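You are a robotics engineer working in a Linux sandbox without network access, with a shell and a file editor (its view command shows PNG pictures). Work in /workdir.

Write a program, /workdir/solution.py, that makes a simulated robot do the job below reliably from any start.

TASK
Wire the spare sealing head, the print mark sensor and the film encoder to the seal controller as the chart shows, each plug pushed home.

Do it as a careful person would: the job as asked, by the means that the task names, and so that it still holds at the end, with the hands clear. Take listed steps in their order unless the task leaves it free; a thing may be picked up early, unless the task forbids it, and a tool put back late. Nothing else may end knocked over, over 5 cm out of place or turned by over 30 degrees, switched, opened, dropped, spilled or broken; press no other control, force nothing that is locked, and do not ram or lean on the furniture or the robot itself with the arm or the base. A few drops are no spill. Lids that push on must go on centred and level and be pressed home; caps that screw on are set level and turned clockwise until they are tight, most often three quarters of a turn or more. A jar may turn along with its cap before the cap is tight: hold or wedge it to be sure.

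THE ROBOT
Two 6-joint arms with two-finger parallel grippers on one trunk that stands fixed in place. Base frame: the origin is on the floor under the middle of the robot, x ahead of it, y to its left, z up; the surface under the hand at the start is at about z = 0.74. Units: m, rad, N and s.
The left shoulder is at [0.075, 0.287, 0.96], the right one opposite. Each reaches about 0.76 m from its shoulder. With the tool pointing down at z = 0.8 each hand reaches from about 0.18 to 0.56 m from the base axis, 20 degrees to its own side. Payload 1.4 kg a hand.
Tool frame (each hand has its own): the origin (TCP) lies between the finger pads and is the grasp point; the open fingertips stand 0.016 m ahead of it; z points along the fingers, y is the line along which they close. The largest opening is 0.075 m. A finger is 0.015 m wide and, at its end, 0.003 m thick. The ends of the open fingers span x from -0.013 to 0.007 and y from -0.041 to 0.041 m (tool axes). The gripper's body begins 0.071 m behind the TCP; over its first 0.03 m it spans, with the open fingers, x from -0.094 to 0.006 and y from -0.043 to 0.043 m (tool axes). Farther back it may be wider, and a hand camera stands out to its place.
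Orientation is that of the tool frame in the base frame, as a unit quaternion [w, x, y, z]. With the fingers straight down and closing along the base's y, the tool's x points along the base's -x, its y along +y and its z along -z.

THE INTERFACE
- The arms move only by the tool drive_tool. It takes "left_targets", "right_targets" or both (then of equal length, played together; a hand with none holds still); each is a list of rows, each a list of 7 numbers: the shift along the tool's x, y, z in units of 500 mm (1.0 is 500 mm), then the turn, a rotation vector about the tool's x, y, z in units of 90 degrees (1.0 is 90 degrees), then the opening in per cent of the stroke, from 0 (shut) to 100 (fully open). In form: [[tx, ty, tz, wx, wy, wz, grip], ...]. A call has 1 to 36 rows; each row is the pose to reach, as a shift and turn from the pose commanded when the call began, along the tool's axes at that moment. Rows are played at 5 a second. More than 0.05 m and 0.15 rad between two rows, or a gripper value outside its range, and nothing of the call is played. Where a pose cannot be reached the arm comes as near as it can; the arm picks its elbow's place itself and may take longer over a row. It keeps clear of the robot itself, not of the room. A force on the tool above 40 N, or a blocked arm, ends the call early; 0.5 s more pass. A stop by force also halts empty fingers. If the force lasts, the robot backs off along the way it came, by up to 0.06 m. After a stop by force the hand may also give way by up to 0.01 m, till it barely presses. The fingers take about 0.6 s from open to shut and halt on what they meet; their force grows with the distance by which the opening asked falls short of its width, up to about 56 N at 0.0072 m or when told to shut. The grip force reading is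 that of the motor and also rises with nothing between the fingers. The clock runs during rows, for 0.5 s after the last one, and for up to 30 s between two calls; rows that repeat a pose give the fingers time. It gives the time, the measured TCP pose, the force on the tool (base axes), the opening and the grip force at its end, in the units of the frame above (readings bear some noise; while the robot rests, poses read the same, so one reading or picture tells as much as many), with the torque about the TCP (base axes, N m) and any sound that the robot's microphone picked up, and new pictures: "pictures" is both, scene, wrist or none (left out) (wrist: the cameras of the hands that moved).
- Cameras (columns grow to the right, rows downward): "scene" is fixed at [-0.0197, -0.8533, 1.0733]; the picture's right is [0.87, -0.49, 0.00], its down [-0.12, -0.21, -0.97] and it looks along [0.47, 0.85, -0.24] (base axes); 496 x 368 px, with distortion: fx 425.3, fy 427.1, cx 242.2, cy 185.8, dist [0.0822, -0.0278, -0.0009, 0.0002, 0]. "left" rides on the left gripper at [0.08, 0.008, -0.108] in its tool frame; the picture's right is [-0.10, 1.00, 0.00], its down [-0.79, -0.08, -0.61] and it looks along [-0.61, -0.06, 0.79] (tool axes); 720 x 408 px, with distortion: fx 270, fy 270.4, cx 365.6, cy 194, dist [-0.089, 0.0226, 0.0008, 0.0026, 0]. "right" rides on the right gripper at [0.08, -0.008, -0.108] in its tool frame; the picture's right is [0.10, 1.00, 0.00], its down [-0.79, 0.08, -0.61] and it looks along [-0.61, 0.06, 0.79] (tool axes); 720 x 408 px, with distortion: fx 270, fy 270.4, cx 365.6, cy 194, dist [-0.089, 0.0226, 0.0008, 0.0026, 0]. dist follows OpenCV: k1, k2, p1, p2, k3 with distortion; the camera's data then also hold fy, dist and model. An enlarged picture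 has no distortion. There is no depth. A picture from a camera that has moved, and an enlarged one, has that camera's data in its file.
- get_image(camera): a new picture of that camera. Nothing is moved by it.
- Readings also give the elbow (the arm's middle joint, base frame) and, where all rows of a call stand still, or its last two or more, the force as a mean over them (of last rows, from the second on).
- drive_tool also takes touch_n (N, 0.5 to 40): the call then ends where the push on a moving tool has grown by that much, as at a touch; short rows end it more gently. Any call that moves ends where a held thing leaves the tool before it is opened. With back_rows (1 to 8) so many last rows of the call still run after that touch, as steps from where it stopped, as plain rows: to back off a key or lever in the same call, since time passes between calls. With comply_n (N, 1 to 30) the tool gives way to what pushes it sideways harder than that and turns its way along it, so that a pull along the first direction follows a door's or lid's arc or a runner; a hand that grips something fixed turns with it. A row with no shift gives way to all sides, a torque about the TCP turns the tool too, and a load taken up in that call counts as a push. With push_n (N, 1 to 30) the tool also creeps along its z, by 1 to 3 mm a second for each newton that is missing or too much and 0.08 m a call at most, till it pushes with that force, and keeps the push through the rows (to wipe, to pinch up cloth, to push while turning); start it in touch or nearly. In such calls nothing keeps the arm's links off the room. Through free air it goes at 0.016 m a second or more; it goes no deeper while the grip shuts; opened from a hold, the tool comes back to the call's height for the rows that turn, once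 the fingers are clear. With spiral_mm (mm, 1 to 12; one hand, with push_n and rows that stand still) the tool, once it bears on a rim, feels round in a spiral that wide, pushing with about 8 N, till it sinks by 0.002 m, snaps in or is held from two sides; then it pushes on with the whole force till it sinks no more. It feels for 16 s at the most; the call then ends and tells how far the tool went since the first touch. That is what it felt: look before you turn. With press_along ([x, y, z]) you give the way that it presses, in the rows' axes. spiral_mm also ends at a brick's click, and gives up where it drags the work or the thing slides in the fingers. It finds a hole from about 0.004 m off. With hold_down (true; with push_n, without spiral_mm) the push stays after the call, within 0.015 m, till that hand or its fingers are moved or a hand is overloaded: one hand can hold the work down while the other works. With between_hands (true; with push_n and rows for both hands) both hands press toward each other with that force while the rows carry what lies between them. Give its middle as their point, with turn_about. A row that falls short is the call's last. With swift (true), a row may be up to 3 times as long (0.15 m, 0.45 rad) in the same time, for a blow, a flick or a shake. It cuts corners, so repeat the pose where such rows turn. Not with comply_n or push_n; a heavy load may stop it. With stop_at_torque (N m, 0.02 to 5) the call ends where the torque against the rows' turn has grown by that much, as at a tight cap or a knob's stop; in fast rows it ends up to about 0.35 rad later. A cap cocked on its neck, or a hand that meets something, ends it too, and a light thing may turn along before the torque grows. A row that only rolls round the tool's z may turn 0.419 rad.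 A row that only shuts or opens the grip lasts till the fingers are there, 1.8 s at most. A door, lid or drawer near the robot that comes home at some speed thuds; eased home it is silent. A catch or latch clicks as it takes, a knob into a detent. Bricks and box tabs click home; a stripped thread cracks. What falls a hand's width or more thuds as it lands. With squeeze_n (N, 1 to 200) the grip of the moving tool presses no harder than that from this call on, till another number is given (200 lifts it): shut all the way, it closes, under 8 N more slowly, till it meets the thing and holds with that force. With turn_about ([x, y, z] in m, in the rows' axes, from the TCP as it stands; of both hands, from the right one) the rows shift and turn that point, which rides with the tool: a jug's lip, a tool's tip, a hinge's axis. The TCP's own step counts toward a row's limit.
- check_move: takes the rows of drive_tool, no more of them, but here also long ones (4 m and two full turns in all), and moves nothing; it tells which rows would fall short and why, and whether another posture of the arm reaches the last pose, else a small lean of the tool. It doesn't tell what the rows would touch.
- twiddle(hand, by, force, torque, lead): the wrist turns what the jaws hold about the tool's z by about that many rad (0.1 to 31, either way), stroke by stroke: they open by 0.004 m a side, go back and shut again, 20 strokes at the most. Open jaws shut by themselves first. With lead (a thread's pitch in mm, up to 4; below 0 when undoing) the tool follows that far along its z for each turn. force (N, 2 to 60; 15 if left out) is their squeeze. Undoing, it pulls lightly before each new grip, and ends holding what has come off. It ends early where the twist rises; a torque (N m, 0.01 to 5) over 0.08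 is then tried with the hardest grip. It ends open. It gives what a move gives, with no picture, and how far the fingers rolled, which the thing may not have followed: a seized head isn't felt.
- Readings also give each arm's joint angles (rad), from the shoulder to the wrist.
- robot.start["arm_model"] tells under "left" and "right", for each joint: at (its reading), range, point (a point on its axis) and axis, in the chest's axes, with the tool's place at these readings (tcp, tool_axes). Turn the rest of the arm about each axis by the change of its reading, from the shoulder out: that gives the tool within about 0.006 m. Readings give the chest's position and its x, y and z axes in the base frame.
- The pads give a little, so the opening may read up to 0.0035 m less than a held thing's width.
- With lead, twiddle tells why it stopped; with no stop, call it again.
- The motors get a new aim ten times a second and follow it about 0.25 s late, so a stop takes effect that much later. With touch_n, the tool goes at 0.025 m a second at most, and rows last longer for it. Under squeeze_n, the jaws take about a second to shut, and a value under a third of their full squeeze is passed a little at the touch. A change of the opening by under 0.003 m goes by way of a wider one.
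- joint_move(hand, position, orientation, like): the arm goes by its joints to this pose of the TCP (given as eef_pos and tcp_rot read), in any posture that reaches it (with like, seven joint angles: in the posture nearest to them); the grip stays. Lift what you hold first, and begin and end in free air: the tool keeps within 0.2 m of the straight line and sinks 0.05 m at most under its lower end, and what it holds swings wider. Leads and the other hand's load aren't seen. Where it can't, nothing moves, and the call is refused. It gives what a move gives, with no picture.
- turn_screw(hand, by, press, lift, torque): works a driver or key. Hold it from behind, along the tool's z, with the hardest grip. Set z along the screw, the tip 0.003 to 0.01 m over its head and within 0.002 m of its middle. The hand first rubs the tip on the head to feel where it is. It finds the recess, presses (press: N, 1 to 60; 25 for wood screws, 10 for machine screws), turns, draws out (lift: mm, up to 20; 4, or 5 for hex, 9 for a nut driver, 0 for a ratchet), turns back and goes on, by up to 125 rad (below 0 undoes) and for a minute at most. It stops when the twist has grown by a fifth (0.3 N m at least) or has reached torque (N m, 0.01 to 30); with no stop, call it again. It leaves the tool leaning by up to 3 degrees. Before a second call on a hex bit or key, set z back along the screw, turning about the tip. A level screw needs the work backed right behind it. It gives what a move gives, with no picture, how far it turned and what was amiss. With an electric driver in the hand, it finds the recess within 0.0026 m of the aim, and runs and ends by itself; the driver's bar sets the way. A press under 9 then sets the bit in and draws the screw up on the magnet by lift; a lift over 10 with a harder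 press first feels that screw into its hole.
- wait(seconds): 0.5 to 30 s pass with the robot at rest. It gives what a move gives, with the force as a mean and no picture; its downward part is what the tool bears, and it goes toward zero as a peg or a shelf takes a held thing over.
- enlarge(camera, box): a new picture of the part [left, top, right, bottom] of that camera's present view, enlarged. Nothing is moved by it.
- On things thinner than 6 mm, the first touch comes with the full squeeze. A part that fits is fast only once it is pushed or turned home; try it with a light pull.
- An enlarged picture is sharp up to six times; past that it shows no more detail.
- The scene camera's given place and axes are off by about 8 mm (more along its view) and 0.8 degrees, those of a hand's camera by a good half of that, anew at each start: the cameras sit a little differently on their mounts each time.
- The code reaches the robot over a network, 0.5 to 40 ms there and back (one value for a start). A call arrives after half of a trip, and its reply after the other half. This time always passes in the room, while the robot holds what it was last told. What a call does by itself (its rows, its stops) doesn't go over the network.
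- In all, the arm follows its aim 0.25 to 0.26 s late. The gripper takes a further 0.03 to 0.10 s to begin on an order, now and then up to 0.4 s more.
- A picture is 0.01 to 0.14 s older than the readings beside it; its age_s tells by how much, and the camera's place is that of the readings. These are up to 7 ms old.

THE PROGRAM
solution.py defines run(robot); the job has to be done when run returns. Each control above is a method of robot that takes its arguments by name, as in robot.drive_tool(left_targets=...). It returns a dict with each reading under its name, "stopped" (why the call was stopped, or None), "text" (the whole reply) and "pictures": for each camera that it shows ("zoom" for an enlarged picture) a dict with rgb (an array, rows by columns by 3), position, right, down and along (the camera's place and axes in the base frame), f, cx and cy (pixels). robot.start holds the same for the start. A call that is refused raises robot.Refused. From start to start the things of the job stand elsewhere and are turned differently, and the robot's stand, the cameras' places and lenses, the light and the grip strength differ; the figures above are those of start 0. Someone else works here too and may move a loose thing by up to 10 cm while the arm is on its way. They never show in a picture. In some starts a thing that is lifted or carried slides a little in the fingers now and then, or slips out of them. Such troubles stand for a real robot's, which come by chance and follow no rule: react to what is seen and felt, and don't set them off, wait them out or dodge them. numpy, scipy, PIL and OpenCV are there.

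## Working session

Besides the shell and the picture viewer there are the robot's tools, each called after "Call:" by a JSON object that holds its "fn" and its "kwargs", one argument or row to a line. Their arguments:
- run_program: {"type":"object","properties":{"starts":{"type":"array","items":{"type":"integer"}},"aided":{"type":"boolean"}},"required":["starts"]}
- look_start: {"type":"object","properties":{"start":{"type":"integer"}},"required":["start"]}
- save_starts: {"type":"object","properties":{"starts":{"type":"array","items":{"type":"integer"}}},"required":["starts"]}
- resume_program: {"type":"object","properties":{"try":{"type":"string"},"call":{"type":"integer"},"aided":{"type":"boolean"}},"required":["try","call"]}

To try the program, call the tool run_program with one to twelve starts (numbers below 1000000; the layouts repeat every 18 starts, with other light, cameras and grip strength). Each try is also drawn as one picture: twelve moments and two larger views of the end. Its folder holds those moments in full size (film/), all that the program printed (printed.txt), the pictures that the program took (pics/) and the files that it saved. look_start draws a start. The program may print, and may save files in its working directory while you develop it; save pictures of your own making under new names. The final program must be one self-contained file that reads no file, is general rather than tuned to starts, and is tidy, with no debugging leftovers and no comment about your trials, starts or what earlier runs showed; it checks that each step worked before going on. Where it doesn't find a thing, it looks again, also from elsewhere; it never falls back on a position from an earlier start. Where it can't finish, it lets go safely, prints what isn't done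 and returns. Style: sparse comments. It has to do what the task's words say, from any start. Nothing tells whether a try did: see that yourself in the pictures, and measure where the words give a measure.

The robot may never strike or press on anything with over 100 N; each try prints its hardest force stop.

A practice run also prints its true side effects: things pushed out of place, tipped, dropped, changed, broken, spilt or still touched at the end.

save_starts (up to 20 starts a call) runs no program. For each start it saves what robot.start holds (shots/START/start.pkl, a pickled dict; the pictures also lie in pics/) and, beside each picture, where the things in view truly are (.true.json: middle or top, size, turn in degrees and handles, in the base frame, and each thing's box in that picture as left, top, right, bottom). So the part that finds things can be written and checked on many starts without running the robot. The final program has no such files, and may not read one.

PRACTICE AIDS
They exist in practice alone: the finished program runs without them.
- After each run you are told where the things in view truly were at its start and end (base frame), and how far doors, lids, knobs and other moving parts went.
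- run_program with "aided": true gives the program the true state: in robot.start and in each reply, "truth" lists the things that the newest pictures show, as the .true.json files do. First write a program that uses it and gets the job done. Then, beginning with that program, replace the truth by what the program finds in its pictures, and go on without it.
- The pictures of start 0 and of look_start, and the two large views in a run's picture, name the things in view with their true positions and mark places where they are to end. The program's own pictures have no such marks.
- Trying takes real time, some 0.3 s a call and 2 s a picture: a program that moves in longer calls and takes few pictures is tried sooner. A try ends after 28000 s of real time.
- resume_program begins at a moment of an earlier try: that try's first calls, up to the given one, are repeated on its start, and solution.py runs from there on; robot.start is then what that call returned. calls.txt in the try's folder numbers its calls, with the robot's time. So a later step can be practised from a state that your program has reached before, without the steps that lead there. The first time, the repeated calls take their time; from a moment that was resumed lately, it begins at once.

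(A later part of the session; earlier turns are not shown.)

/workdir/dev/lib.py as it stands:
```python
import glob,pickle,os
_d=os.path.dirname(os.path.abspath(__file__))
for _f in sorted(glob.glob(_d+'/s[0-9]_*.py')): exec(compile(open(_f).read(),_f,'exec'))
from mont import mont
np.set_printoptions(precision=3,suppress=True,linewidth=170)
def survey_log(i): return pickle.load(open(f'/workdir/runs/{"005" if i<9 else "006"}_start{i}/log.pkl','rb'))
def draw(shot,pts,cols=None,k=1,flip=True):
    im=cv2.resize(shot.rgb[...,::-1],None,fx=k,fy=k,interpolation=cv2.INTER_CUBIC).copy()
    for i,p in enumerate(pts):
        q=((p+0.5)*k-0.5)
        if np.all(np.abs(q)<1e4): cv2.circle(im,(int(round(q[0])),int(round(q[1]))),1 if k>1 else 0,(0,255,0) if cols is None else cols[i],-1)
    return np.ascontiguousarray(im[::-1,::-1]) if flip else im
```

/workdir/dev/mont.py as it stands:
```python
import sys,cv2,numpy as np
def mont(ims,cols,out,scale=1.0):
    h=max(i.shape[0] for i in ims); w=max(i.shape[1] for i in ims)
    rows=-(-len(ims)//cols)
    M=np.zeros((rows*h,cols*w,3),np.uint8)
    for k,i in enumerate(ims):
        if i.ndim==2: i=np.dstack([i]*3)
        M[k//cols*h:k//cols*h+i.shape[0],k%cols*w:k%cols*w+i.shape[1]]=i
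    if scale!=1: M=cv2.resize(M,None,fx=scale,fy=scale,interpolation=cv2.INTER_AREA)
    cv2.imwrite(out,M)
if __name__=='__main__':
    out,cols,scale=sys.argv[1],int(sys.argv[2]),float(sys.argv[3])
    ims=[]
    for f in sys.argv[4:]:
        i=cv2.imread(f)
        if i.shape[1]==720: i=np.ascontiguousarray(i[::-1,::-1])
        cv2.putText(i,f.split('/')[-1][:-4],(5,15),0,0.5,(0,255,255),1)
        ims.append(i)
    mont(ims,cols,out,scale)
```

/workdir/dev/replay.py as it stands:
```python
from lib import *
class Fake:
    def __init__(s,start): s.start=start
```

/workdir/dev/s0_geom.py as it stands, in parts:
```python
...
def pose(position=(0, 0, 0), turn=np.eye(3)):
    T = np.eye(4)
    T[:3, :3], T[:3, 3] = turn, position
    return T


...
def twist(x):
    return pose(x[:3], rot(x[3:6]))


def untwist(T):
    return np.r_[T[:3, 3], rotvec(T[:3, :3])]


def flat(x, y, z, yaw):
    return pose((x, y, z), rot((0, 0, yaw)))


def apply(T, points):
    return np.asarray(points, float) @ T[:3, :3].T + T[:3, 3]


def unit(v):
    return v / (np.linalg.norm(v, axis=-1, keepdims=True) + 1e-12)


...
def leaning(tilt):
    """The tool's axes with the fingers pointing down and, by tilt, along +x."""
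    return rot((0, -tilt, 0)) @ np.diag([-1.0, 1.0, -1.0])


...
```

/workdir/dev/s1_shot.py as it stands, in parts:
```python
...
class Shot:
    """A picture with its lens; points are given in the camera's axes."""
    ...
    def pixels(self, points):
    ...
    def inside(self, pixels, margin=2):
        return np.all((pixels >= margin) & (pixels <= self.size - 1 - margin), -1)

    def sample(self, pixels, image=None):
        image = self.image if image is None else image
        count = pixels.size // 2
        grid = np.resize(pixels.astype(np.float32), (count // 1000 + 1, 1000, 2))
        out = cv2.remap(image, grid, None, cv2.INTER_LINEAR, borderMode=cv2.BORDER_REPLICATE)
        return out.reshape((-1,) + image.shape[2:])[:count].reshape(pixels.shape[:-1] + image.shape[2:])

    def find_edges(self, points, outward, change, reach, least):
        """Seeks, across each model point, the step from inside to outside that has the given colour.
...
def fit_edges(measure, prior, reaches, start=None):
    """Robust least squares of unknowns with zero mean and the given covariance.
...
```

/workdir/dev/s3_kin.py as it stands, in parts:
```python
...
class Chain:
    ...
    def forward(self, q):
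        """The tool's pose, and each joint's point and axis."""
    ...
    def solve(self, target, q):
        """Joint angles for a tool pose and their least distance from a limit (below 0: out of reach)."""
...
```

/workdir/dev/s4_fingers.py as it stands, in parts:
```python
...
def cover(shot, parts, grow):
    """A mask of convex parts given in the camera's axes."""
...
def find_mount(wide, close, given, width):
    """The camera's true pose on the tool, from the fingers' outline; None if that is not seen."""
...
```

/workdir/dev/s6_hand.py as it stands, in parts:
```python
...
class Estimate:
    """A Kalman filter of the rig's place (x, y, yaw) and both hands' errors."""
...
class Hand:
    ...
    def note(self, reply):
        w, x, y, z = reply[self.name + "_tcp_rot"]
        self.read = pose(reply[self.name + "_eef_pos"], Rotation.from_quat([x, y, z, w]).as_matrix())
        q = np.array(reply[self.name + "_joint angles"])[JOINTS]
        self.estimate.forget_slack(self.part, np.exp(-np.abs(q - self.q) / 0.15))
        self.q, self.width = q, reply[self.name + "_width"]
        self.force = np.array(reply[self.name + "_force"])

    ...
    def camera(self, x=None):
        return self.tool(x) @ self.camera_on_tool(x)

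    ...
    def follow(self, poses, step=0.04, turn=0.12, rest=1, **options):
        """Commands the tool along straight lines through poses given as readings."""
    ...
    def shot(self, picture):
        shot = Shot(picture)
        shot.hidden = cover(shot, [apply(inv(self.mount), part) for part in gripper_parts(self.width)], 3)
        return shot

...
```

View /workdir/my/m.png

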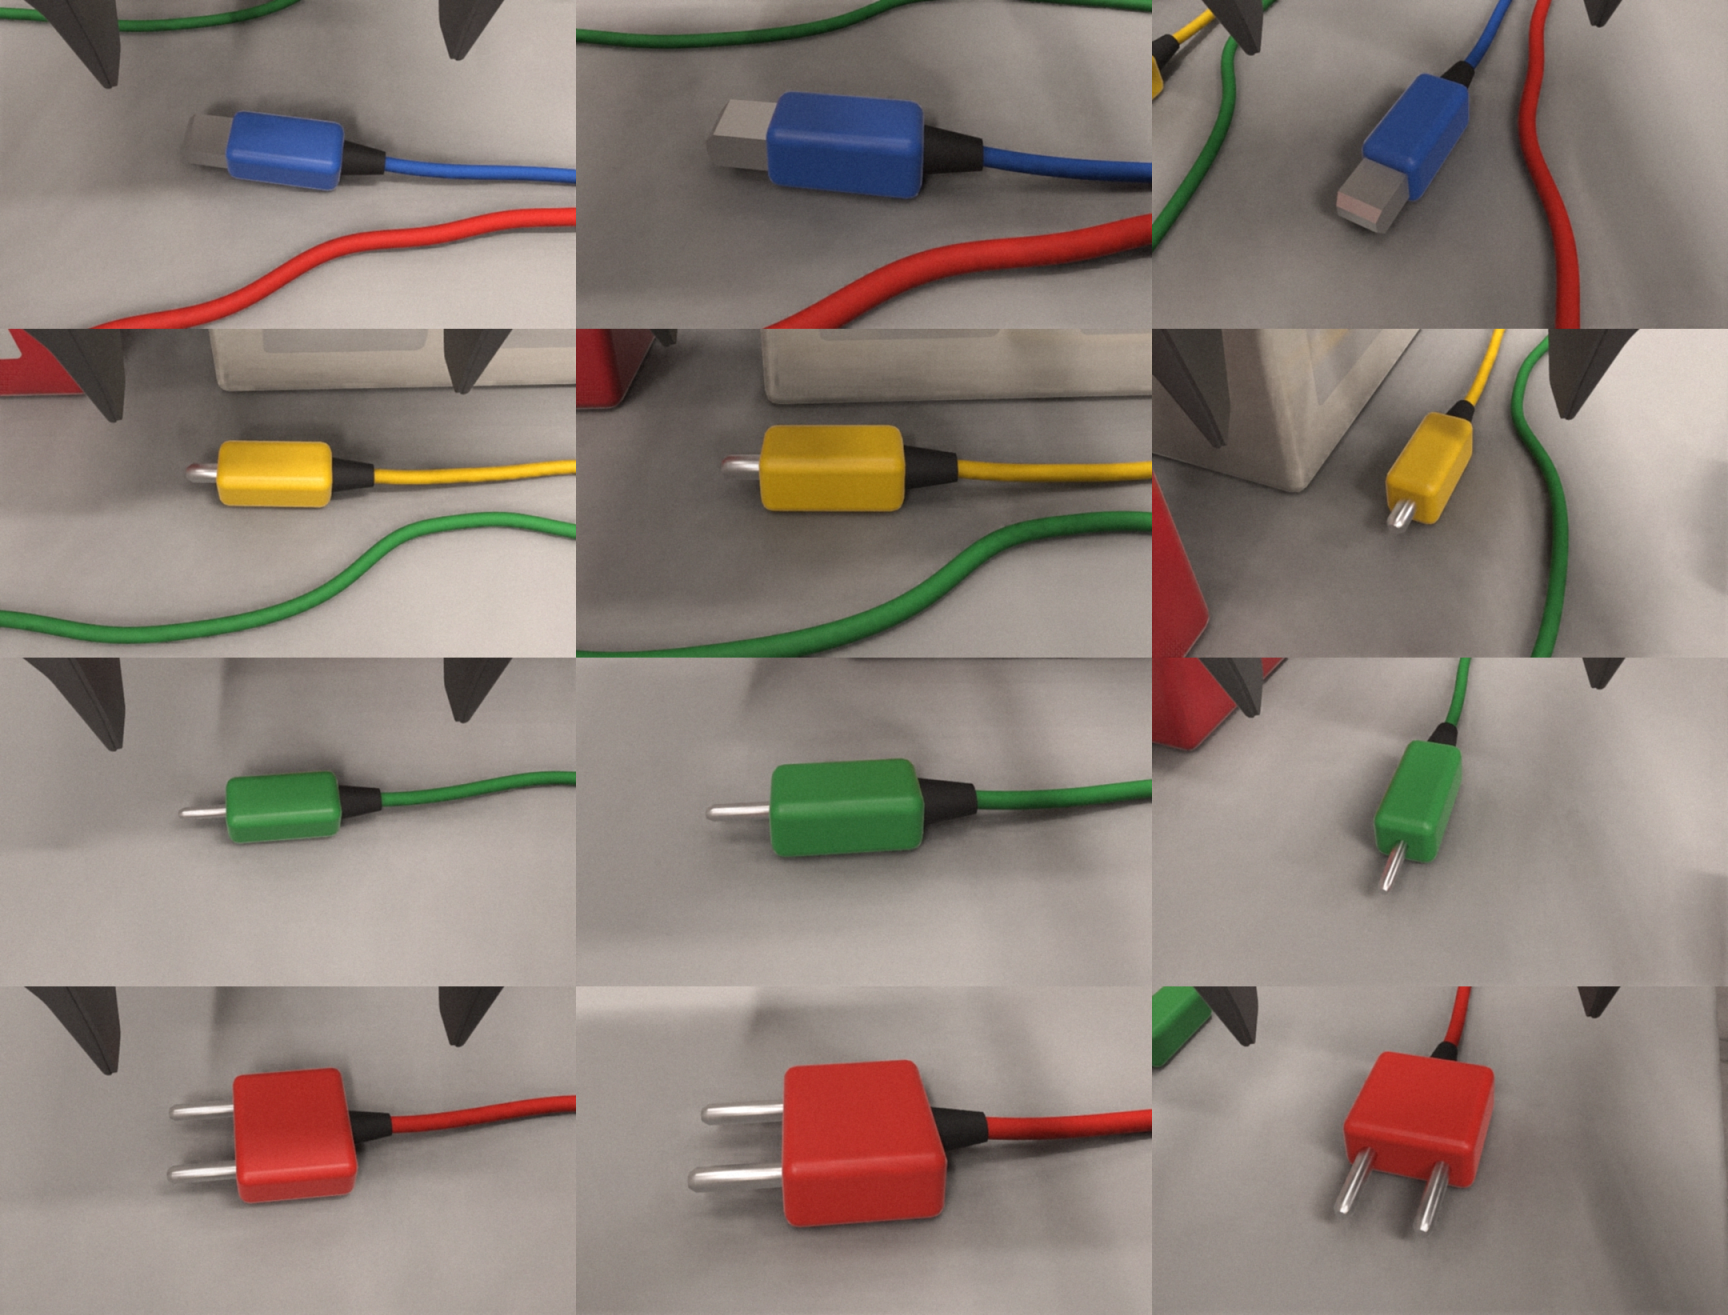

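```bash
cd /workdir/dev; cat > s5_plug.py <<'E'


# ---------------------------------------------------------------- the plugs

# A plug's frame lies on the front of its body: x along the pins, z up. Length, width, height and pins in mm.
PLUGS = {"red": (32, 34, 16, 19), "green": (32, 16, 14, 14), "blue": (32, 16, 15, 13), "yellow": (32, 15, 15, 10)}
ROUNDING = 2.2 * MM
SLEEVE = (12.0, 4.9, 3.2)
TONES = {"red": (1, 0.05, 0.04), "green": (0.14, 1, 0.2), "blue": (0.08, 0.22, 1), "yellow": (1, 0.62, 0.03)}


def tint(image, colour):
    """How strongly the pixels have a lead's colour: about 0.5 on it, below 0.1 elsewhere."""
    r, g, b = np.moveaxis(image, -1, 0)
    if colour == "red":
        excess = r - np.maximum(1.6 * g, b + 0.5 * g)
    elif colour == "green":
        excess = 1.5 * (g - np.maximum(r, b))
    elif colour == "blue":
        excess = b - np.maximum(1.3 * r, g)
    else:
        excess = np.minimum(1.5 * np.minimum(g - b - 0.15 * r, 1.6 * (g - 0.45 * r)), 3 * (r - g) + 0.3 * r)
    return excess / (image.max(-1) + 15)


def box_corners(low, high):
    return np.array([(x, y, z) for x in (low[0], high[0]) for y in (low[1], high[1]) for z in (low[2], high[2])])


def plug_box(colour):
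    length, width, height, _ = np.array(PLUGS[colour]) * MM
    return np.array([-length, -width / 2, -height / 2]), np.array([0, width / 2, height / 2])


def sleeve_points(colour):
    a = np.arange(12) * 30 * DEG
    rings = [(PLUGS[colour][0], SLEEVE[1]), (PLUGS[colour][0] + SLEEVE[0], SLEEVE[2])]
    return np.vstack([np.c_[0 * a - back, radius * np.cos(a), radius * np.sin(a)] for back, radius in rings]) * MM


def plug_outline(colour, eye):
    """Points of the rounded body's outline as seen from the eye, with outward and tangent directions."""
    low, high = plug_box(colour)
    low, high = low + ROUNDING, high - ROUNDING
    points, ways = [], []
    for axis in range(3):
        tangent, others = np.eye(3)[axis], [(axis + 1) % 3, (axis + 2) % 3]
        for signs in ((1, 1), (1, -1), (-1, 1), (-1, -1)):
            corner = low.copy()
            corner[others] = np.where(np.array(signs) > 0, high[others], low[others])
            sight = (corner - eye) * (1 - tangent)
            normal = unit(np.cross(tangent, sight))
            normal *= np.sign(normal[others] @ signs)
            normal = unit(normal - sight * ROUNDING / (sight @ sight))
            if min(normal[others] * signs) > -0.02:
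                for t in np.arange(0.3 * MM, high[axis] - low[axis], MM):
                    points.append(corner + t * tangent + ROUNDING * normal)
                    ways.append((normal, tangent))
    return np.array(points), np.array(ways)


def plug_edges(shot, colour, seen, reach):
    """The model's outline points with the pixels found for them, the directions across and the weights."""
    points, ways = plug_outline(colour, inv(seen)[:3, 3])
    tone = np.array(TONES[colour])
    change = np.tile(-unit(tone - tone.mean()), (len(points), 1))
    found, across, size = shot.find_edges(apply(seen, points), ways @ seen[:3, :3].T, change, reach, 0.08)
    inner, outer = (tint(shot.sample(found + k * across), colour) for k in (-2.5, 3))
    free = shot.sample(found, cover(shot, [apply(seen, sleeve_points(colour))], 2)) == 0
    return points, found, across, np.minimum(size / 0.2, 1) * free * (inner > 0.15) * (outer < 0.6 * inner)


def fit_plug(shot, colour, guess, prior, reaches):
    """The plug's pose in the camera, its covariance, and the share of the outline in view that agrees."""
    def measure(x, reach):
        points, found, across, weights = plug_edges(shot, colour, guess @ twist(x), reach)
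        return lambda x: np.sum((shot.pixels(apply(guess @ twist(x), points)) - found) * across, 1), weights

    x, covariance, misses = fit_edges(measure, prior, reaches)
    seen = guess @ twist(x)
    at = shot.pixels(apply(seen, plug_outline(colour, inv(seen)[:3, 3])[0]))
    in_view = np.sum(shot.inside(at) & (shot.sample(at, shot.hidden) == 0))
    return seen, covariance, np.sum(np.abs(misses) < 0.8) / max(in_view, 25)


def plug_likeness(shot, colour, poses):
    """For poses in the camera: coloured body, plain surroundings, dark sleeve and the cable behind it."""
    length, width, height, _ = PLUGS[colour]
    grid = np.array([(x, y, z) for x in np.linspace(2 - length, -2, 5) for y in (2 - width / 2, 0, width / 2 - 2)
                     for z in (2 - height / 2, height / 2 - 1)])
    ring = np.array([(4, y, 0) for y in np.linspace(-0.4, 0.4, 5) * width] + [(-length - 6, -9, 0), (-length - 6, 9, 0)] +
                    [(x, s * (width / 2 + 6), 0) for x in np.linspace(-length, 0, 5) for s in (-1, 1)])
    sleeve = np.array([(-length - back, 0, 0.5) for back in (6, 8, 10)])
    cable = np.array([(-length - back, 0, 0) for back in (15, 18, 21)])
    shade = np.clip(tint(shot.image, colour) / 0.3, 0, 1)

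    def read(points, image):
        at = shot.pixels(np.einsum("nij,kj->nki", poses[:, :3, :3], points * MM) + poses[:, None, :3, 3])
        return shot.sample(at, image) * shot.inside(at, 0)

    level = np.median(read(ring, shot.image.max(2)), 1, keepdims=True) + 1
    dark = np.clip(2 - 2.8 * read(sleeve, shot.image.max(2)) / level, 0, 1) * (1 - read(sleeve, shade))
    return 0.6 * (read(grid, shade).mean(1) - read(ring, shade).mean(1)) + 0.25 * dark.mean(1) + 0.15 * read(cable, shade).mean(1)


def lying_plugs(shot, colour, camera, rig):
    """Plugs of a colour on the table before the devices, as (likeness, pose), the best first."""
    z = TABLE + PLUGS[colour][2] / 2 * MM
    x, y = np.meshgrid(np.arange(0.08, 0.62, MM), np.arange(-0.7, 0.7, MM), indexing="ij")
    floor = np.stack([x, y, z + 0 * x], -1)
    seen = apply(inv(camera), floor)
    at = shot.pixels(seen)
    usable = shot.inside(at) & (seen[..., 2] > 0.5 * np.abs(seen[..., :2]).max(-1)) & (apply(inv(rig), floor)[..., 0] < 0)
    mask = (usable & (shot.sample(at, tint(shot.image, colour)) > 0.2)).astype(np.uint8)
    thickness = cv2.distanceTransform(cv2.morphologyEx(mask, cv2.MORPH_CLOSE, np.ones((3, 3))), cv2.DIST_L2, 5)
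    count, labels = cv2.connectedComponents((thickness > 0.38 * min(PLUGS[colour][:2])).astype(np.uint8))
    plugs = []
    for label in range(1, count):
        middle = np.average(floor[labels == label], 0, thickness[labels == label] ** 4)
        poses = np.array([flat(*middle, yaw) @ pose((PLUGS[colour][0] / 2 * MM + dx, dy, 0))
                          for yaw in np.arange(0, 360, 6) * DEG
                          for dx in np.arange(-6, 7, 2) * MM for dy in np.arange(-4, 5, 2) * MM])
        likeness = plug_likeness(shot, colour, inv(camera) @ poses)
        if likeness.max() > 0.5:
            plugs.append((likeness.max(), poses[likeness.argmax()]))
    return sorted(plugs, key=lambda plug: -plug[0])
E
python - <<'E'
import json
from lib import *
L=survey_log(0)
print(L[0][2]['truth'] if 'truth' in L[0][2] else None)
print(open('/workdir/shots/9/'+[f for f in os.listdir('/workdir/shots/9') if 'pics' in f][0]+'/000_scene.true.json').read()[:600] if os.path.exists('/workdir/shots/9/pics/000_scene.true.json') else os.listdir('/workdir/shots/9'))
E
```

```text
[{'name': 'green probe lead', 'centre': [0.413, 0.049, 0.743], 'corners': [[0.42, -0.151, 0.747], [0.42, -0.151, 0.747], [0.402, 0.249, 0.747], [0.402, 0.249, 0.747]], 'top_z': 0.747}, {'name': 'green plug', 'centre': [0.4, 0.276, 0.747], 'size': [0.016, 0.014, 0.058], 'yaw': 4.0, 'tilt': 90, 'foot_top_z': [0.74, 0.754]}, {'name': 'green plug', 'centre': [0.421, -0.178, 0.747], 'size': [0.016, 0.014, 0.058], 'yaw': -179.0, 'tilt': 90, 'foot_top_z': [0.74, 0.754]}, {'name': 'red heater lead', 'centre': [0.322, 0.066, 0.744], 'corners': [[0.365, -0.128, 0.749], [0.365, -0.128, 0.749], [0.305, 0.264, 0.748], [0.305, 0.264, 0.748]], 'top_z': 0.749}, {'name': 'red plug', 'centre': [0.302, 0.294, 0.748], 'size': [0.034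, 0.016, 0.063], 'yaw': 4.0, 'tilt': 90, 'foot_top_z': [0.74, 0.756]}, {'name': 'red plug', 'centre': [0.376, -0.156, 0.748], 'size': [0.034, 0.016, 0.063], 'yaw': -157.0, 'tilt': 89, 'foot_top_z': [0.74, 0.757]}, {'name': 'blue encoder lead', 'centre': [0.334, -0.174, 0.743], 'corners': [[0.328, -0.375, 0.747], [0.348, 0.026, 0.747], [0.348, 0.026, 0.747], [0.328, -0.375, 0.747]], 'top_z': 0.747}, {'name': 'blue plug', 'centre': [0.352, 0.052, 0.747], 'size': [0.016, 0.015, 0.057], 'yaw': -9.0, 'tilt': 90, 'foot_top_z': [0.74, 0.755]}, {'name': 'blue plug', 'centre': [0.327, -0.401, 0.747], 'size': [0.016, 0.015, 0.057], 'yaw': 178.0, 'tilt': 90, 'foot_top_z': [0.74, 0.755]}, {'name': 'yellow eye lead', 'centre': [0.434, -0.159, 0.743], 'corners': [[0.425, -0.359, 0.747], [0.425, -0.359, 0.747], [0.441, 0.04, 0.747], [0.441, 0.04, 0.747]], 'top_z': 0.747}, {'name': 'yellow plug', 'centre': [0.442, 0.065, 0.747], 'size': [0.015, 0.015, 0.054], 'yaw': -2.0, 'tilt': 90, 'foot_top_z': [0.74, 0.755]}, {'name': 'yellow plug', 'centre': [0.424, -0.383, 0.747], 'size': [0.015, 0.015, 0.054], 'yaw': 176.0, 'tilt': 90, 'foot_top_z': [0.74, 0.755]}]
{"time_s": 0.0, "things": [{"name": "green probe lead", "centre": [0.416, 0.059, 0.744], "corners": [[0.41, -0.138, 0.747], [0.41, -0.138, 0.747], [0.415, 0.257, 0.747], [0.415, 0.257, 0.747]], "top_z": 0.747, "box": [148, 200, 239, 286]}, {"name": "green plug", "centre": [0.414, 0.284, 0.747], "size": [0.016, 0.014, 0.058], "yaw": 1.0, "tilt": 90, "foot_top_z": [0.74, 0.754], "box": [125, 284, 149, 307]}, {"name": "green plug", "centre": [0.41, -0.165, 0.747], "size": [0.016, 0.014, 0.058], "yaw": 179.0, "tilt": 90, "foot_top_z": [0.74, 0.754], "box": [237, 192, 248, 202]}, {"name": "red heat
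```

```bash
cd /workdir/dev; cat >> replay.py <<'E'
import json
def truth(i):
    T={}
    for f in glob.glob(f'/workdir/shots/{i}/pics/*.true.json'):
        for t in json.load(open(f))['things']:
            if t['name'].endswith('plug'): T[t['name'].split()[0],round(t['centre'][1],2)]=t
    out={c:[] for c in COLOURS}
    for (c,_),t in sorted(T.items(),key=lambda kv:-kv[0][1]):
        out[c].append(true_pose(t))
    return out
def true_pose(t):
    c=t['name'].split()[0]; half=(PLUGS[c][0]+12+PLUGS[c][3])/2
    return flat(*t['centre'],(t['yaw']+90)*DEG)@pose(((half-PLUGS[c][3])*MM,0,0))
def hands(i):
    L=survey_log(i); est=Estimate(); est.x=pickle.load(open(f'{_d}/est{i}.pkl','rb')); Hs={}
    f=f'{_d}/mount{i}.pkl'; M=pickle.load(open(f,'rb')) if os.path.exists(f) else {}
    for j,h in enumerate(HANDS):
        H=Hand(Fake(L[0][2]),h,est); o=L[1][2]; H.note(o)
        if h not in M:
            w=Shot(dict(o['pictures'][h],rgb=np.max([L[k][2]['pictures'][h]['rgb'] for k in (0,1,4)],0)))
            M[h]=find_mount(w,Shot(L[2+j][2]['pictures']['zoom']),H.given,H.width)
        H.mount=M[h]; Hs[h]=H
    pickle.dump(M,open(f,'wb'))
    return L,est,Hs
E
sed -i 's/^from lib import \*/from lib import *\nfrom lib import _d/' replay.py
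cat > t11.py <<'E'
from replay import *
import time
for i in range(18):
    L,est,Hs=hands(i); T=truth(i); t0=time.time()
    for h,H in Hs.items():
        s=H.shot(L[1][2]['pictures'][h]); txt=''
        for c in COLOURS:
            for lk,P in lying_plugs(s,c,H.camera(),est.rig()):
                k=np.argmin([np.linalg.norm(P[:3,3]-t[:3,3]) for t in T[c]]); d=untwist(inv(T[c][k])@P)
                txt+=f' {c[0]}{k} {lk:.2f} ({np.linalg.norm(d[:2])*1e3:.0f},{d[5]/DEG:.0f})'
        print(i,h[0],txt)
print(time.time()-t0)
E
timeout 560 python t11.py
```

```text
0 l  r0 0.90 (6,2) r1 0.80 (8,1) g0 0.94 (4,2) g1 0.88 (5,-1) b0 0.82 (3,3) y0 0.91 (7,-4)
0 r  r1 0.86 (9,1) g1 0.88 (7,-1) g0 0.78 (7,-4) b1 0.85 (10,2) b0 0.76 (6,3) y1 0.91 (10,4) y0 0.88 (8,-4)
1 l  r0 0.87 (13,-1) r1 0.80 (9,4) g0 0.97 (14,0) g1 0.87 (9,3) b0 0.90 (13,3) y0 0.97 (12,-2) y1 0.84 (8,4)
1 r  r0 0.72 (12,-1) g1 0.90 (9,3) g0 0.85 (13,0) b1 0.84 (7,3) b0 0.82 (12,3) y1 0.95 (7,4) y0 0.88 (11,-2)
2 l  r1 0.85 (12,3) r0 0.81 (23,3) g0 0.91 (21,3) g1 0.79 (11,3) b0 0.90 (19,4) b1 0.88 (10,-2) y0 0.98 (17,5) y1 0.84 (11,5)
2 r  r1 0.91 (9,3) g1 0.94 (8,3) g0 0.84 (20,3) b1 0.84 (7,4) y0 0.93 (16,-1) y1 0.91 (8,5)
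3 l  r0 0.86 (6,-3) r1 0.82 (7,3) g0 0.93 (7,0) g1 0.88 (7,4) b0 0.92 (8,3) b1 0.90 (8,-3) y0 0.98 (7,-2) y1 0.85 (10,-2)
3 r  r1 0.83 (7,3) g1 0.90 (7,4) g0 0.80 (7,0) b1 0.88 (7,3) b0 0.85 (8,3) y1 0.91 (7,4) y0 0.91 (7,-2)
4 l  r0 0.84 (9,0) r1 0.83 (12,-0) g0 0.92 (12,-3) g1 0.85 (12,3) b1 0.90 (13,1) y0 0.92 (12,-1) y1 0.75 (15,1)
4 r  r1 0.86 (13,6) g1 0.91 (12,3) g0 0.81 (11,3) b1 0.77 (13,1) y1 0.90 (17,7) y0 0.78 (11,-1)
5 l  r0 0.88 (3,-1) r1 0.79 (11,-1) g0 0.97 (4,-3) g1 0.78 (14,4) b0 0.90 (5,-3) b1 0.85 (17,-3) y0 0.88 (7,-5) y1 0.79 (16,2)
5 r  r1 0.84 (12,-1) g1 0.92 (14,4) g0 0.85 (4,-3) b1 0.91 (17,-3) b0 0.86 (4,-3) y1 0.93 (15,2) y0 0.86 (7,-5)
6 l  r0 0.86 (15,-4) r1 0.81 (28,0) g0 0.97 (17,-3) g1 0.83 (30,2) b0 0.92 (20,-2) y0 0.91 (20,-4)
6 r  r1 0.87 (25,0) r0 0.79 (16,2) g1 0.94 (28,2) g0 0.85 (18,-3) b0 0.88 (19,-2) y1 0.94 (31,-2) y0 0.93 (20,2)
7 l  r0 0.88 (12,-3) r1 0.78 (10,4) g0 0.93 (10,-1) g1 0.78 (17,0) b0 0.90 (12,-3) b1 0.78 (16,-0) y0 0.94 (7,-2) y1 0.77 (17,-2)
7 r  r1 0.83 (13,-2) r0 0.73 (13,3) g0 0.85 (14,-7) g1 0.78 (19,-6) b1 0.89 (17,-0) b0 0.77 (14,-3) y1 0.94 (18,-2) y0 0.89 (10,-2)
8 l  r1 0.78 (6,-3) g0 0.93 (14,0) g1 0.77 (8,0) b0 0.87 (9,2) y0 0.95 (12,-1)
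8 r  r1 0.86 (3,3) r0 0.79 (14,0) g1 0.80 (4,0) g0 0.74 (13,-6) b0 0.88 (10,2) b1 0.84 (6,5) y1 0.94 (4,0) y0 0.91 (13,-1)
9 l  r0 0.83 (6,1) r1 0.82 (10,1) g0 0.94 (9,-1) g1 0.87 (14,1) b0 0.85 (7,2) y0 0.95 (7,-6) y1 0.77 (15,3)
9 r  r1 0.81 (11,1) r0 0.75 (8,1) g1 0.93 (14,1) g0 0.84 (9,-1) b1 0.91 (19,-4) b0 0.87 (5,-4) y0 0.89 (8,-6) y1 0.89 (16,3)
10 l  r1 0.86 (19,-4) r0 0.85 (37,-7) g0 0.92 (36,-4) g1 0.87 (28,-4) b1 0.89 (19,-1) y0 0.93 (31,-5) y1 0.88 (25,1)
10 r  r1 0.92 (20,-4) g1 0.97 (27,-4) g0 0.82 (38,-4) b1 0.86 (15,-1) y1 0.99 (23,-5) y0 0.87 (32,-5)
11 l  r0 0.91 (11,4) r1 0.81 (12,4) g0 0.95 (12,0) g1 0.81 (12,2) b0 0.89 (9,3) y1 0.78 (17,3) y0 0.71 (14,-3)
11 r  r1 0.83 (11,4) g1 0.86 (10,2) g0 0.58 (38,156) b1 0.94 (14,3) b0 0.89 (7,3) y1 0.92 (14,3) y0 0.85 (11,-3)
12 l  r0 0.86 (7,-3) r1 0.73 (8,-3) g0 0.88 (8,-6) g1 0.74 (7,4) b0 0.89 (6,-1) b1 0.85 (6,-1) y0 0.77 (8,-3) y1 0.69 (7,3)
12 r  r1 0.83 (9,3) r0 0.74 (11,-3) g1 0.91 (12,4) g0 0.81 (9,0) b1 0.92 (11,-1) b0 0.88 (8,-1) y1 0.90 (12,3) y0 0.88 (9,-3)
13 l  r0 0.83 (22,-6) r1 0.79 (18,0) g0 0.88 (23,-6) g1 0.71 (24,1) b0 0.93 (19,-3) b1 0.91 (18,-3) y0 0.96 (16,-5) y1 0.73 (25,1)
13 r  r1 0.84 (22,0) r0 0.71 (24,-6) g1 0.88 (27,1) g0 0.79 (25,-6) b1 0.92 (18,-3) b0 0.79 (22,-3) y1 0.94 (28,1) y0 0.87 (19,-5)
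14 l  r0 0.86 (11,-1) r1 0.75 (8,5) g0 0.94 (14,1) g1 0.84 (9,1) y0 0.93 (11,-2) y1 0.71 (8,4)
14 r  r1 0.88 (4,5) r0 0.79 (10,-1) g1 0.92 (5,7) g0 0.85 (13,1) b0 0.87 (9,-1) b1 0.87 (4,-1) y0 0.86 (10,-2)
15 l  r0 0.88 (4,-1) r1 0.76 (6,4) g0 0.95 (5,0) g1 0.81 (8,0) b0 0.85 (4,-1) y0 0.94 (3,-4) y1 0.83 (8,1)
15 r  r1 0.85 (7,-2) r0 0.80 (4,-1) g1 0.89 (8,0) g0 0.85 (3,-6) b1 0.93 (6,-1) b0 0.87 (4,-1) y1 0.94 (6,1) y0 0.86 (4,-4)
16 l  r0 0.90 (16,2) r1 0.84 (6,2) g0 0.90 (16,1) g1 0.88 (6,7) b0 0.87 (12,3) b1 0.82 (5,-3) y0 0.96 (13,3) y1 0.91 (5,4)
16 r  g1 0.93 (8,1) b1 0.93 (4,3) b0 0.89 (14,3) y1 0.95 (5,4) y0 0.90 (15,3)
17 l  r0 0.85 (4,1) r1 0.83 (8,5) g0 0.94 (3,-4) g1 0.85 (7,2) b0 0.92 (3,1) b1 0.86 (8,-1) y0 0.97 (4,2) y1 0.82 (9,2)
17 r  r0 0.74 (6,1) g1 0.90 (9,2) g0 0.77 (3,2) b1 0.91 (10,-1) b0 0.85 (6,1) y1 0.97 (11,2) y0 0.86 (7,-4)
6.974789142608643
```

```bash
cd /workdir/dev; cat > t12.py <<'E'
from replay import *
import sys
tilt=float(sys.argv[1])*DEG
G=pose((-0.020,0,0.002),leaning(tilt))
SOCK={'red':(295,35),'green':(225,105),'blue':(-35,-314.7),'yellow':(-105,-212)}
for i in range(18):
    L,est,Hs=hands(i); T=truth(i); txt=''
    if i==0: print(np.round(Hs['left'].chain.limits/DEG),np.round(Hs['right'].chain.limits/DEG))
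    rig=flat(est.x[0],est.x[1],0.776,0)
    for c in COLOURS:
        for k in range(2):
            if k>=len(T[c]): txt+=' -'; continue
            txt+=f' {c[0]}{k}'
            for h,H in Hs.items():
                def room(P):
                    # continue from a neutral posture
                    q=H.chain.at; A=H.chain.forward(q)[0]; d=untwist(inv(A)@P)
                    for f in (0.34,0.67,1): q,r=H.chain.solve(A@twist(d*f),q)
                    return r
                a=room(T[c][k]@G); b=room(rig@pose((0,SOCK[c][k]*MM,0))@G)
                txt+=' %s%3d/%3d'%(h[0].upper(),a/DEG,b/DEG) if min(a,b)>-0.5 else '         '
    print('%2d'%i,txt)
E
python t12.py 30
```

```text
[[-148.  173.]
 [ -88.  118.]
 [   2.  175.]
 [ -88.   88.]
 [   2.  178.]
 [-118.  118.]] [[-148.  173.]
 [ -88.  118.]
 [   2.  175.]
 [ -88.   88.]
 [   2.  178.]
 [-118.  118.]]
 0  r0 L  8/ 24          r1 L 47/ 45 R 16/ 39 g0 L  9/ 27          g1 L 30/ 36 R  0/ 48 b0 L-13/ 45 R 32/ 32 b1          R 16/ 24 y0          R 48/ 27 y1          R 29/ 23
 1  r0 L 28/ 22          r1 L 49/ 42 R-19/ 37 g0 L  3/ 25          g1          R 11/ 46 b0          R 25/ 30 b1          R 15/ 22 y0          R 45/ 25 y1          R 21/ 21
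 2  r0 L 25/ 22          r1 L 33/ 30          g0 L 16/ 21          g1                   b0 L 12/ 38          b1          R-13/ 21 y0 L-17/ 47 R 48/ 33 y1          R 28/ 25
 3  r0 L 19/ 22          r1 L 35/ 32 R-23/ 51 g0 L 31/ 22          g1 L 48/ 26          b0 L -8/ 39 R 52/ 40 b1          R  3/ 22 y0 L-11/ 50 R 44/ 33 y1          R 23/ 25
 4  r0 L 13/ 23          r1 L 40/ 32 R -9/ 48 g0 L 17/ 23          g1 L 36/ 27          b0 L -8/ 40 R 51/ 43 b1          R -1/ 23 y0 L -6/ 50 R 46/ 35 y1          R 22/ 27
 5  r0 L 15/ 29          r1 L 47/ 45 R -2/ 50 g0 L  0/ 30          g1          R  6/ 34 b0 L-11/ 49 R 41/ 41 b1          R 16/ 29 y0                   y1          R 18/ 29
 6  r0 L  5/ 23          r1 L 51/ 50 R-16/ 29 g0 L-16/ 27 R 53/ 47 g1          R 28/ 36 b0          R 27/ 24 b1          R  8/ 23 y0          R 31/ 21 y1          R 17/ 20
 7  r0 L 24/ 29          r1 L 48/ 46 R-14/ 50 g0 L  0/ 31          g1          R 18/ 35 b0 L  6/ 47          b1          R 18/ 29 y0          R 53/ 35 y1          R 21/ 30
 8  r0 L-19/ 24          r1          R 20/ 32 g0 L -7/ 28 R 52/ 39 g1          R 25/ 40 b0          R 27/ 27 b1          R 31/ 25 y0          R 37/ 23 y1          R 16/ 22
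 9  r0 L 19/ 23          r1 L 42/ 45 R-15/ 36 g0 L 14/ 26          g1 L 45/ 36 R -4/ 45 b0          R 22/ 29 b1          R 16/ 23 y0          R 36/ 25 y1          R 18/ 22
10  r0 L 16/ 23          r1 L 32/ 36          g0 L 27/ 24          g1 L 51/ 30 R-10/ 34 b0 L  9/ 45          b1          R-21/ 23 y0 L 17/ 46          y1          R-12/ 25
11  r0 L  2/ 23          r1 L 48/ 37 R -6/ 46 g0 L 18/ 24          g1 L 53/ 30 R  9/ 43 b0 L-15/ 46 R 36/ 37 b1          R 16/ 23 y0 L -6/ 43 R 52/ 30 y1          R 26/ 24
12  r0 L 16/ 31          r1 L 38/ 52 R -4/ 44 g0 L  6/ 34          g1          R  6/ 52 b0          R 37/ 37 b1          R 20/ 31 y0          R 44/ 33 y1          R 28/ 30
13  r0 L 23/ 29          r1 L 48/ 42 R-10/ 49 g0 L 20/ 30          g1                   b0 L 18/ 51          b1          R-15/ 29 y0 L-12/ 25 R 53/ 38 y1          R 28/ 32
14  r0 L  5/ 29          r1          R  4/ 44 g0 L  2/ 32          g1          R 16/ 50 b0 L-13/ 31 R 37/ 37 b1          R 14/ 29 y0          R 47/ 32 y1          R 30/ 29
15  r0 L  7/ 30          r1          R -6/ 44 g0 L -5/ 32          g1          R 25/ 52 b0 L-20/ 13 R 36/ 37 b1          R 14/ 30 y0          R 53/ 32 y1          R 22/ 29
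16  r0 L 15/ 22          r1 L 37/ 31          g0 L 28/ 22          g1 L 45/ 26          b0          R 33/ 41 b1          R 16/ 22 y0 L -4/ 48 R 49/ 33 y1          R  9/ 25
17  r0 L 26/ 31          r1 L 40/ 41          g0 L 18/ 31          g1                   b0 L-10/ 49 R 53/ 51 b1          R 18/ 31 y0 L -3/ 41          y1          R 16/ 34
```

```bash
cd /workdir/dev; python - <<'E'
from replay import *
L=pickle.load(open('/workdir/runs/004_start0/log.pkl','rb'))
est=Estimate(); H=Hand(Fake(L[0][2]),'left',est)
for n,a,r in L:
    if n=='drive_tool' and 'left_targets' in a:
        H.note(r); d=untwist(inv(H.chain.forward(H.q)[0])@H.read); print(np.round(d[:3]*1e3,1),np.round(d[3:]/DEG,2),np.round(H.q/DEG))
print(L[2][2]['text']); print(L[2][2].keys())
print(L[0][2]['arm_model']['left'])
E
```

```text
[0.  0.  0.6] [ 0.09  0.08 -0.11] [-19.   6.  98.  76.  91. -19.]
[0.2 0.2 0. ] [ 0.02 -0.01  0.03] [ 11.   6. 129.  15.  95.  10.]
[0.4 0.2 0. ] [-0.03  0.09  0.08] [ 10.  19. 130.   2.  95.   9.]
[ 0.4  0.5 -0.2] [-0.05  0.02 -0.03] [ 16.  19. 118.  31.  99.  36.]
[-0.2  0.2 -0.2] [-0.02 -0.12  0.09] [  3.  16. 122.  28.  86. -16.]
[ 0.  -0.2 -0.1] [0.03 0.   0.06] [ 21.  21. 126.   4. 100.  18.]
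[ 0.1 -0.1 -0.1] [0.04 0.05 0.05] [ 26.  23. 111.  35. 101.  45.]
[ 0.1 -0.3 -0. ] [ 0.17  0.01 -0.01] [ 14.  18. 119.  28.  89.  -5.]
[-0.3 -0.   0.2] [ 0.03 -0.06 -0.07] [ 36.  31. 110.  14. 107.  32.]
[-0.4  0.3  0.2] [-0.09 -0.02  0.04] [ 40.  36.  91.  45. 103.  59.]
[-0.1 -0.1  0. ] [-0.03 -0.02 -0.02] [ 31.  26. 108.  32.  93.  11.]
[-0.7  0.1 -0.1] [ 0.06 -0.03 -0.2 ] [ 43.  39.  97.  22. 109.  38.]
[-0.1 -0.   0.2] [-0.06  0.1  -0.11] [ 46.  45.  75.  54. 104.  65.]
[ 0.2 -0.3 -0.3] [ 0.07 -0.04  0.16] [38. 33. 97. 36. 95. 18.]
[-0.3  0.4 -0.2] [-0.11 -0.12 -0.05] [-19.   6.  99.  75.  90. -19.]
[-0.5  0.3  0. ] [ 0.04 -0.02  0.  ] [36. 40. 90. 50. 89. 36.]
[ 0.1  0.  -0.2] [0.03 0.04 0.09] [ 43.  29. 117.  12. 110.  39.]
[ 0.6 -0.5  0.4] [0.03 0.13 0.05] [ 39.  28. 112.  21.  80. -29.]
[0.1 0.7 0.2] [-0.    0.05 -0.05] [29. 56. 60. 63. 90. 28.]
[0.3 0.1 0.3] [ 0.03 -0.06  0.08] [ 33.  39.  98.  19. 104.  29.]
[-0.1 -0.2  0.3] [-0.02  0.02  0.12] [ 29.  41.  91.  34.  81. -37.]
[0.  0.4 0.2] [0.01 0.03 0.06] [  4.  34. 100.  45.  90.   4.]
[-0.2 -0.1 -0.1] [0.03 0.07 0.02] [  4.  20. 131.  -1.  92.   4.]
[-0.   0.2  0.2] [-0.14 -0.07  0.04] [  1.  24. 119.  30.  72. -67.]
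[ 0.5 -0.1  0.4] [0.   0.09 0.  ] [  1.  17. 128.  35.  90.   1.]
[ 0.3 -0.1 -0.1] [0.06 0.07 0.07] [  1.   2. 155.  -6.  91.   1.]
[ 0.3 -0.5  0.3] [ 0.02 -0.02 -0.06] [ -2.   6. 142.  25.  71. -71.]
time: 3.9
left_eef_pos: [0.298, 0.3986, 0.9827]
left_tcp_rot: [-0.003, -0.001, 1.0, 0.007]
left_force: [0.2, 0.2, 0.1]
left_ft_torque: [0.01, -0.02, 0.02]
left_width: 0.0751
left_grasp_force: 0.0
left_joint angles: [-0.328, 0.099, 0.0, 1.71, 1.332, 1.587, -0.326]
left_elbow: [0.1039, 0.315, 1.2229]
right_eef_pos: [0.3295, -0.1998, 0.9812]
right_tcp_rot: [0.003, 0.24, 0.971, 0.002]
right_force: [0.2, 0.2, 1.1]
right_ft_torque: [0.02, 0.01, 0.02]
right_width: 0.0149
right_grasp_force: 0.1
right_joint angles: [0.253, 0.171, 0.0, 1.635, 1.33, 1.571, 0.738]
right_elbow: [0.1229, -0.2841, 1.2199]
right joints allow a turn about the tool's z of: [1.222, -2.967]
chest position: [-0.0, -0.0, 0.96]
chest axes: [[1.0, 0.0, 0.0], [0.0, 1.0, 0.0], [0.0, 0.0, 1.0]]
dict_keys(['stopped', 'text', 'time', 'left_eef_pos', 'left_tcp_rot', 'left_force', 'left_ft_torque', 'left_width', 'left_grasp_force', 'left_joint angles', 'left_elbow', 'right_eef_pos', 'right_tcp_rot', 'right_force', 'right_ft_torque', 'right_width', 'right_grasp_force', 'right_joint angles', 'right_elbow', "right joints allow a turn about the tool's z of", 'chest position', 'chest axes', 'truth', 'pictures'])
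{'at': [0.73618, 0.23527, 0.0, 1.52734, 1.38003, 1.57429, 0.7367], 'range': [[-2.58309, 3.01942], [-1.53589, 2.05949], [0.0, 0.0], [0.03491, 3.05433], [-1.53589, 1.53589], [0.03491, 3.10669], [-2.05949, 2.05949]], 'point': [[0.06, 0.3, -0.0409], [0.0748, 0.2866, 0.0], [0.0748, 0.2866, 0.0], [0.1204, 0.2452, 0.2567], [0.3071, 0.0761, 0.269], [0.3363, 0.0496, 0.1949], [0.3071, 0.0762, 0.1597]], 'axis': [[0.0, 0.0, -1.0], [0.6715, 0.741, 0.0], [0.0, 0.0, 0.0], [0.6715, 0.741, 0.0], [0.6715, 0.741, 0.0], [0.741, -0.6715, -0.001], [-0.0016, -0.0032, 1.0]], 'slides': [False, False, False, False, False, False, False], 'tcp': [0.2633, 0.0766, 0.0286], 'tool_axes': [[-1.0, -0.0006, -0.0016], [-0.0006, 1.0, 0.0032], [0.0016, 0.0032, -1.0]]}
```

```bash
cd /workdir/dev; cat > d_log.py <<'E'


# ---- dev only
import pickle, time
np.set_printoptions(precision=4, suppress=True, linewidth=170)
LOG = []
class Spy:
    def __init__(s, robot):
        s.r = robot; s.start = robot.start; s.Refused = robot.Refused; LOG.append(("start", {}, robot.start)); s.t = 0
    def __getattr__(s, name):
        f = getattr(s.r, name)
        def call(**k):
            o = f(**k); LOG.append((name, k, dict(o))); s.t = o.get("time", s.t)
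            return o
        return call
def keep(tag, *things): LOG.append(("keep:" + tag, {}, things))
def dump(): pickle.dump(LOG, open("log.pkl", "wb"))
def fmt(T): 
    x = untwist(T); return "%s mm %s deg" % (np.round(x[:3] * 1e3, 1), np.round(x[3:] / DEG, 1))
E
cat > build.sh <<'E'
#!/bin/bash
cd /workdir/dev; cat s[0-9]_*.py "$@" > ../solution.py; python -m py_compile ../solution.py && wc -l ../solution.py
E
chmod +x build.sh
cat > e4.py <<'E'

def run(robot):
    robot = Spy(robot)
    try:
        est = Estimate(); H = Hand(robot, "left", est)
        for P in (pose((0.42, 0.2, 0.80), leaning(30 * DEG)), pose((0.42, 0.0, 0.80), leaning(30 * DEG))):
            H.follow([pose((0, 0, 0.05)) @ P, P], rest=2)
            q0, _ = H.chain.solve(P, H.q)
            print("q0", np.round(q0 / DEG))
            for k in [0, 0, 1, 2, 3, 4, 5, 6, 7, 8, 7, 6, 5, 4, 3, 2, 1, 0, -1, -2, -3, -4, -5, -6, -5, -4, -3, -2, -1, 0, 1, 2, 2]:
                c = q0 + k * 0.004 * np.array([1, -1, 1, 1.5, 1.5, 1.5])
                r = H.follow([H.chain.forward(c)[0]], rest=0)
                qr, _ = H.chain.solve(H.read, H.q)
                print("%3d %.1f" % (k, r["time"]), np.round((H.q - q0) * 1e3), np.round((c - H.q) * 1e3), np.round((c - qr) * 1e3), H.force)
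    finally:
        dump()
E
./build.sh d_log.py e4.py
```

```text
711 ../solution.py
```

Call:
{"fn": "run_program", "kwargs": {
  "starts": [0],
  "aided": true
}}

```text
start 0: the program ran to its end; ended at 52 s after 68 calls; force stops 0; side effects: none; picture: runs/007_start0/film.png
truly, at the start (base frame, m): green probe lead middle [0.413, 0.049, 0.743]; green plug middle [0.4, 0.276, 0.747], turned 4.0 degrees; green plug middle [0.421, -0.178, 0.747], turned -179.0 degrees; red heater lead middle [0.322, 0.066, 0.744]; red plug middle [0.302, 0.294, 0.748], turned 4.0 degrees; red plug middle [0.376, -0.156, 0.748], turned -157.0 degrees; blue encoder lead middle [0.334, -0.174, 0.743]; blue plug middle [0.352, 0.052, 0.747], turned -9.0 degrees; blue plug middle [0.327, -0.401, 0.747], turned 178.0 degrees; yellow eye lead middle [0.434, -0.159, 0.743]; yellow plug middle [0.442, 0.065, 0.747], turned -2.0 degrees; yellow plug middle [0.424, -0.383, 0.747], turned 176.0 degrees
truly, at the end (base frame, m): green probe lead middle [0.413, 0.049, 0.743]; green plug middle [0.4, 0.276, 0.747], turned 4.0 degrees; green plug middle [0.421, -0.178, 0.747], turned -179.0 degrees; red heater lead middle [0.322, 0.066, 0.744]; red plug middle [0.302, 0.294, 0.748], turned 4.0 degrees; red plug middle [0.376, -0.156, 0.748], turned -157.0 degrees; blue encoder lead middle [0.334, -0.174, 0.743]; blue plug middle [0.352, 0.052, 0.747], turned -9.0 degrees; blue plug middle [0.327, -0.401, 0.747], turned 178.0 degrees; yellow eye lead middle [0.434, -0.159, 0.743]; yellow plug middle [0.442, 0.065, 0.747], turned -2.0 degrees; yellow plug middle [0.424, -0.383, 0.747], turned 176.0 degrees; wiring chart middle [0.745, -0.175, 0.873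], turned -78.0 degrees
 [-0.  1. -4. -4.  2. -3.] [-1.   1.4 -0.1]
  6 37.4 [ 24. -28.  25.  41.  35.  43.] [-0.  4. -1. -5.  1. -7.] [ 1.  3. -2. -4.  3. -5.] [-1.1  0.3  0.5]
  5 38.1 [ 23. -24.  18.  41.  34.  34.] [ -3.   4.   2. -11.  -4.  -4.] [ -3.   4.   2. -12.  -3.  -4.] [-0.4  0.8  0.3]
  4 38.8 [ 19. -24.  21.  25.  30.  34.] [ -3.   8.  -5.  -1.  -6. -10.] [ -5.   7.  -5.  -1.  -8. -11.] [-0.7 -0.3  0.2]
  3 39.5 [ 14. -21.  18.  18.  20.  24.] [-2.  9. -6. -0. -2. -6.] [-2.  9. -6. -0. -3. -5.] [-0.7 -0.7  0.6]
  2 40.2 [ 12. -14.  11.  18.  20.  20.] [-4.  6. -3. -6. -8. -8.] [-3.  6. -3. -6. -8. -9.] [ 0.   0.  -0.5]
  1 40.9 [  5. -10.   6.  13.   9.  10.] [-1.  6. -2. -7. -3. -4.] [-2.  6. -1. -8. -5. -5.] [-0.9  0.4 -0.2]
  0 41.6 [ 2. -3. -5. 11.  0.  3.] [ -2.   3.   5. -11.  -0.  -3.] [ -1.   2.   6. -12.   0.  -2.] [0.1 0.5 0.6]
 -1 42.4 [  0.   4. -12.  11.   0.   1.] [ -4.  -0.   8. -17.  -6.  -7.] [ -4.  -1.   9. -17.  -6.  -6.] [-0.1  1.2 -0.7]
 -2 43.1 [ -5.   4.  -8. -10.  -8.  -8.] [-3.  4.  0. -2. -4. -4.] [-4.  2.  2. -4. -5. -5.] [-0.6  0.   0. ]
 -3 43.8 [ -5.   7. -14. -10.  -8.  -9.] [ -7.   5.   2.  -8. -10.  -9.] [ -7.   2.   4. -12. -11. -10.] [-0.8  1.6  0. ]
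 -4 44.5 [-11.  11. -17. -17. -19. -18.] [-5.  5.  1. -7. -5. -6.] [-5.  5.  2. -9. -6. -5.] [-0.9  0.6 -0.1]
 -5 45.2 [-16.  18. -22. -22. -29. -27.] [-4.  2.  2. -8. -1. -3.] [-4.  2.  2. -8. -2. -3.] [-2.   1.5 -0.1]
 -6 45.9 [-19.  21. -31. -21. -29. -30.] [ -5.   3.   7. -15.  -7.  -6.] [ -5.   2.   7. -16.  -5.  -6.] [-0.3  0.3  0.1]
 -5 46.6 [-17.  20. -26. -26. -29. -29.] [-3. -0.  6. -4. -1. -1.] [-3. -2.  9. -6. -1. -2.] [-0.2  0.  -1.4]
 -4 47.3 [-14.  20. -15. -27. -28. -23.] [-2. -4. -1.  3.  4. -1.] [-3. -4. -2.  3.  4. -0.] [ 0.2 -0.9 -0.8]
 -3 48.0 [-12.  18. -14. -19. -21. -18.] [-0. -6.  2.  1.  3. -0.] [ 1. -7.  3. -2.  1. -1.] [0.3 0.4 1.3]
 -2 48.7 [-12.  13.  -5. -19. -21. -16.] [ 4. -5. -3.  7.  9.  4.] [ 4. -5. -3.  5.  8.  4.] [-0.3  0.2 -0.1]
 -1 49.4 [ -4.   9.  -3.  -3. -10.  -6.] [-0. -5. -1. -3.  4. -0.] [-0. -6.  0. -6.  2. -1.] [-0.1  0.7  0.1]
  0 50.1 [ -4.   6.  -0.  -3. -10.  -6.] [ 4. -6.  0.  3. 10.  6.] [ 4. -7.  4. -1. 10.  5.] [ 0.2 -0.7 -0.3]
  1 50.9 [0. 4. 2. 2. 2. 5.] [ 4. -8.  2.  4.  4.  1.] [ 5. -9.  3.  2.  5.  1.] [ 0.1 -1.1 -1.3]
  2 51.6 [ 9.  0.  6. 13. 13. 13.] [-1. -8.  2. -1. -1. -1.] [ 1. -9.  3. -2.  2. -1.] [ 0.1 -0.6  0.4]
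  2 52.3 [ 7.  0.  6. 13. 11. 13.] [ 1. -8.  2. -1.  1. -1.] [ 1. -9.  3. -2.  2. -1.] [ 0.2  0.9 -0.8]
```

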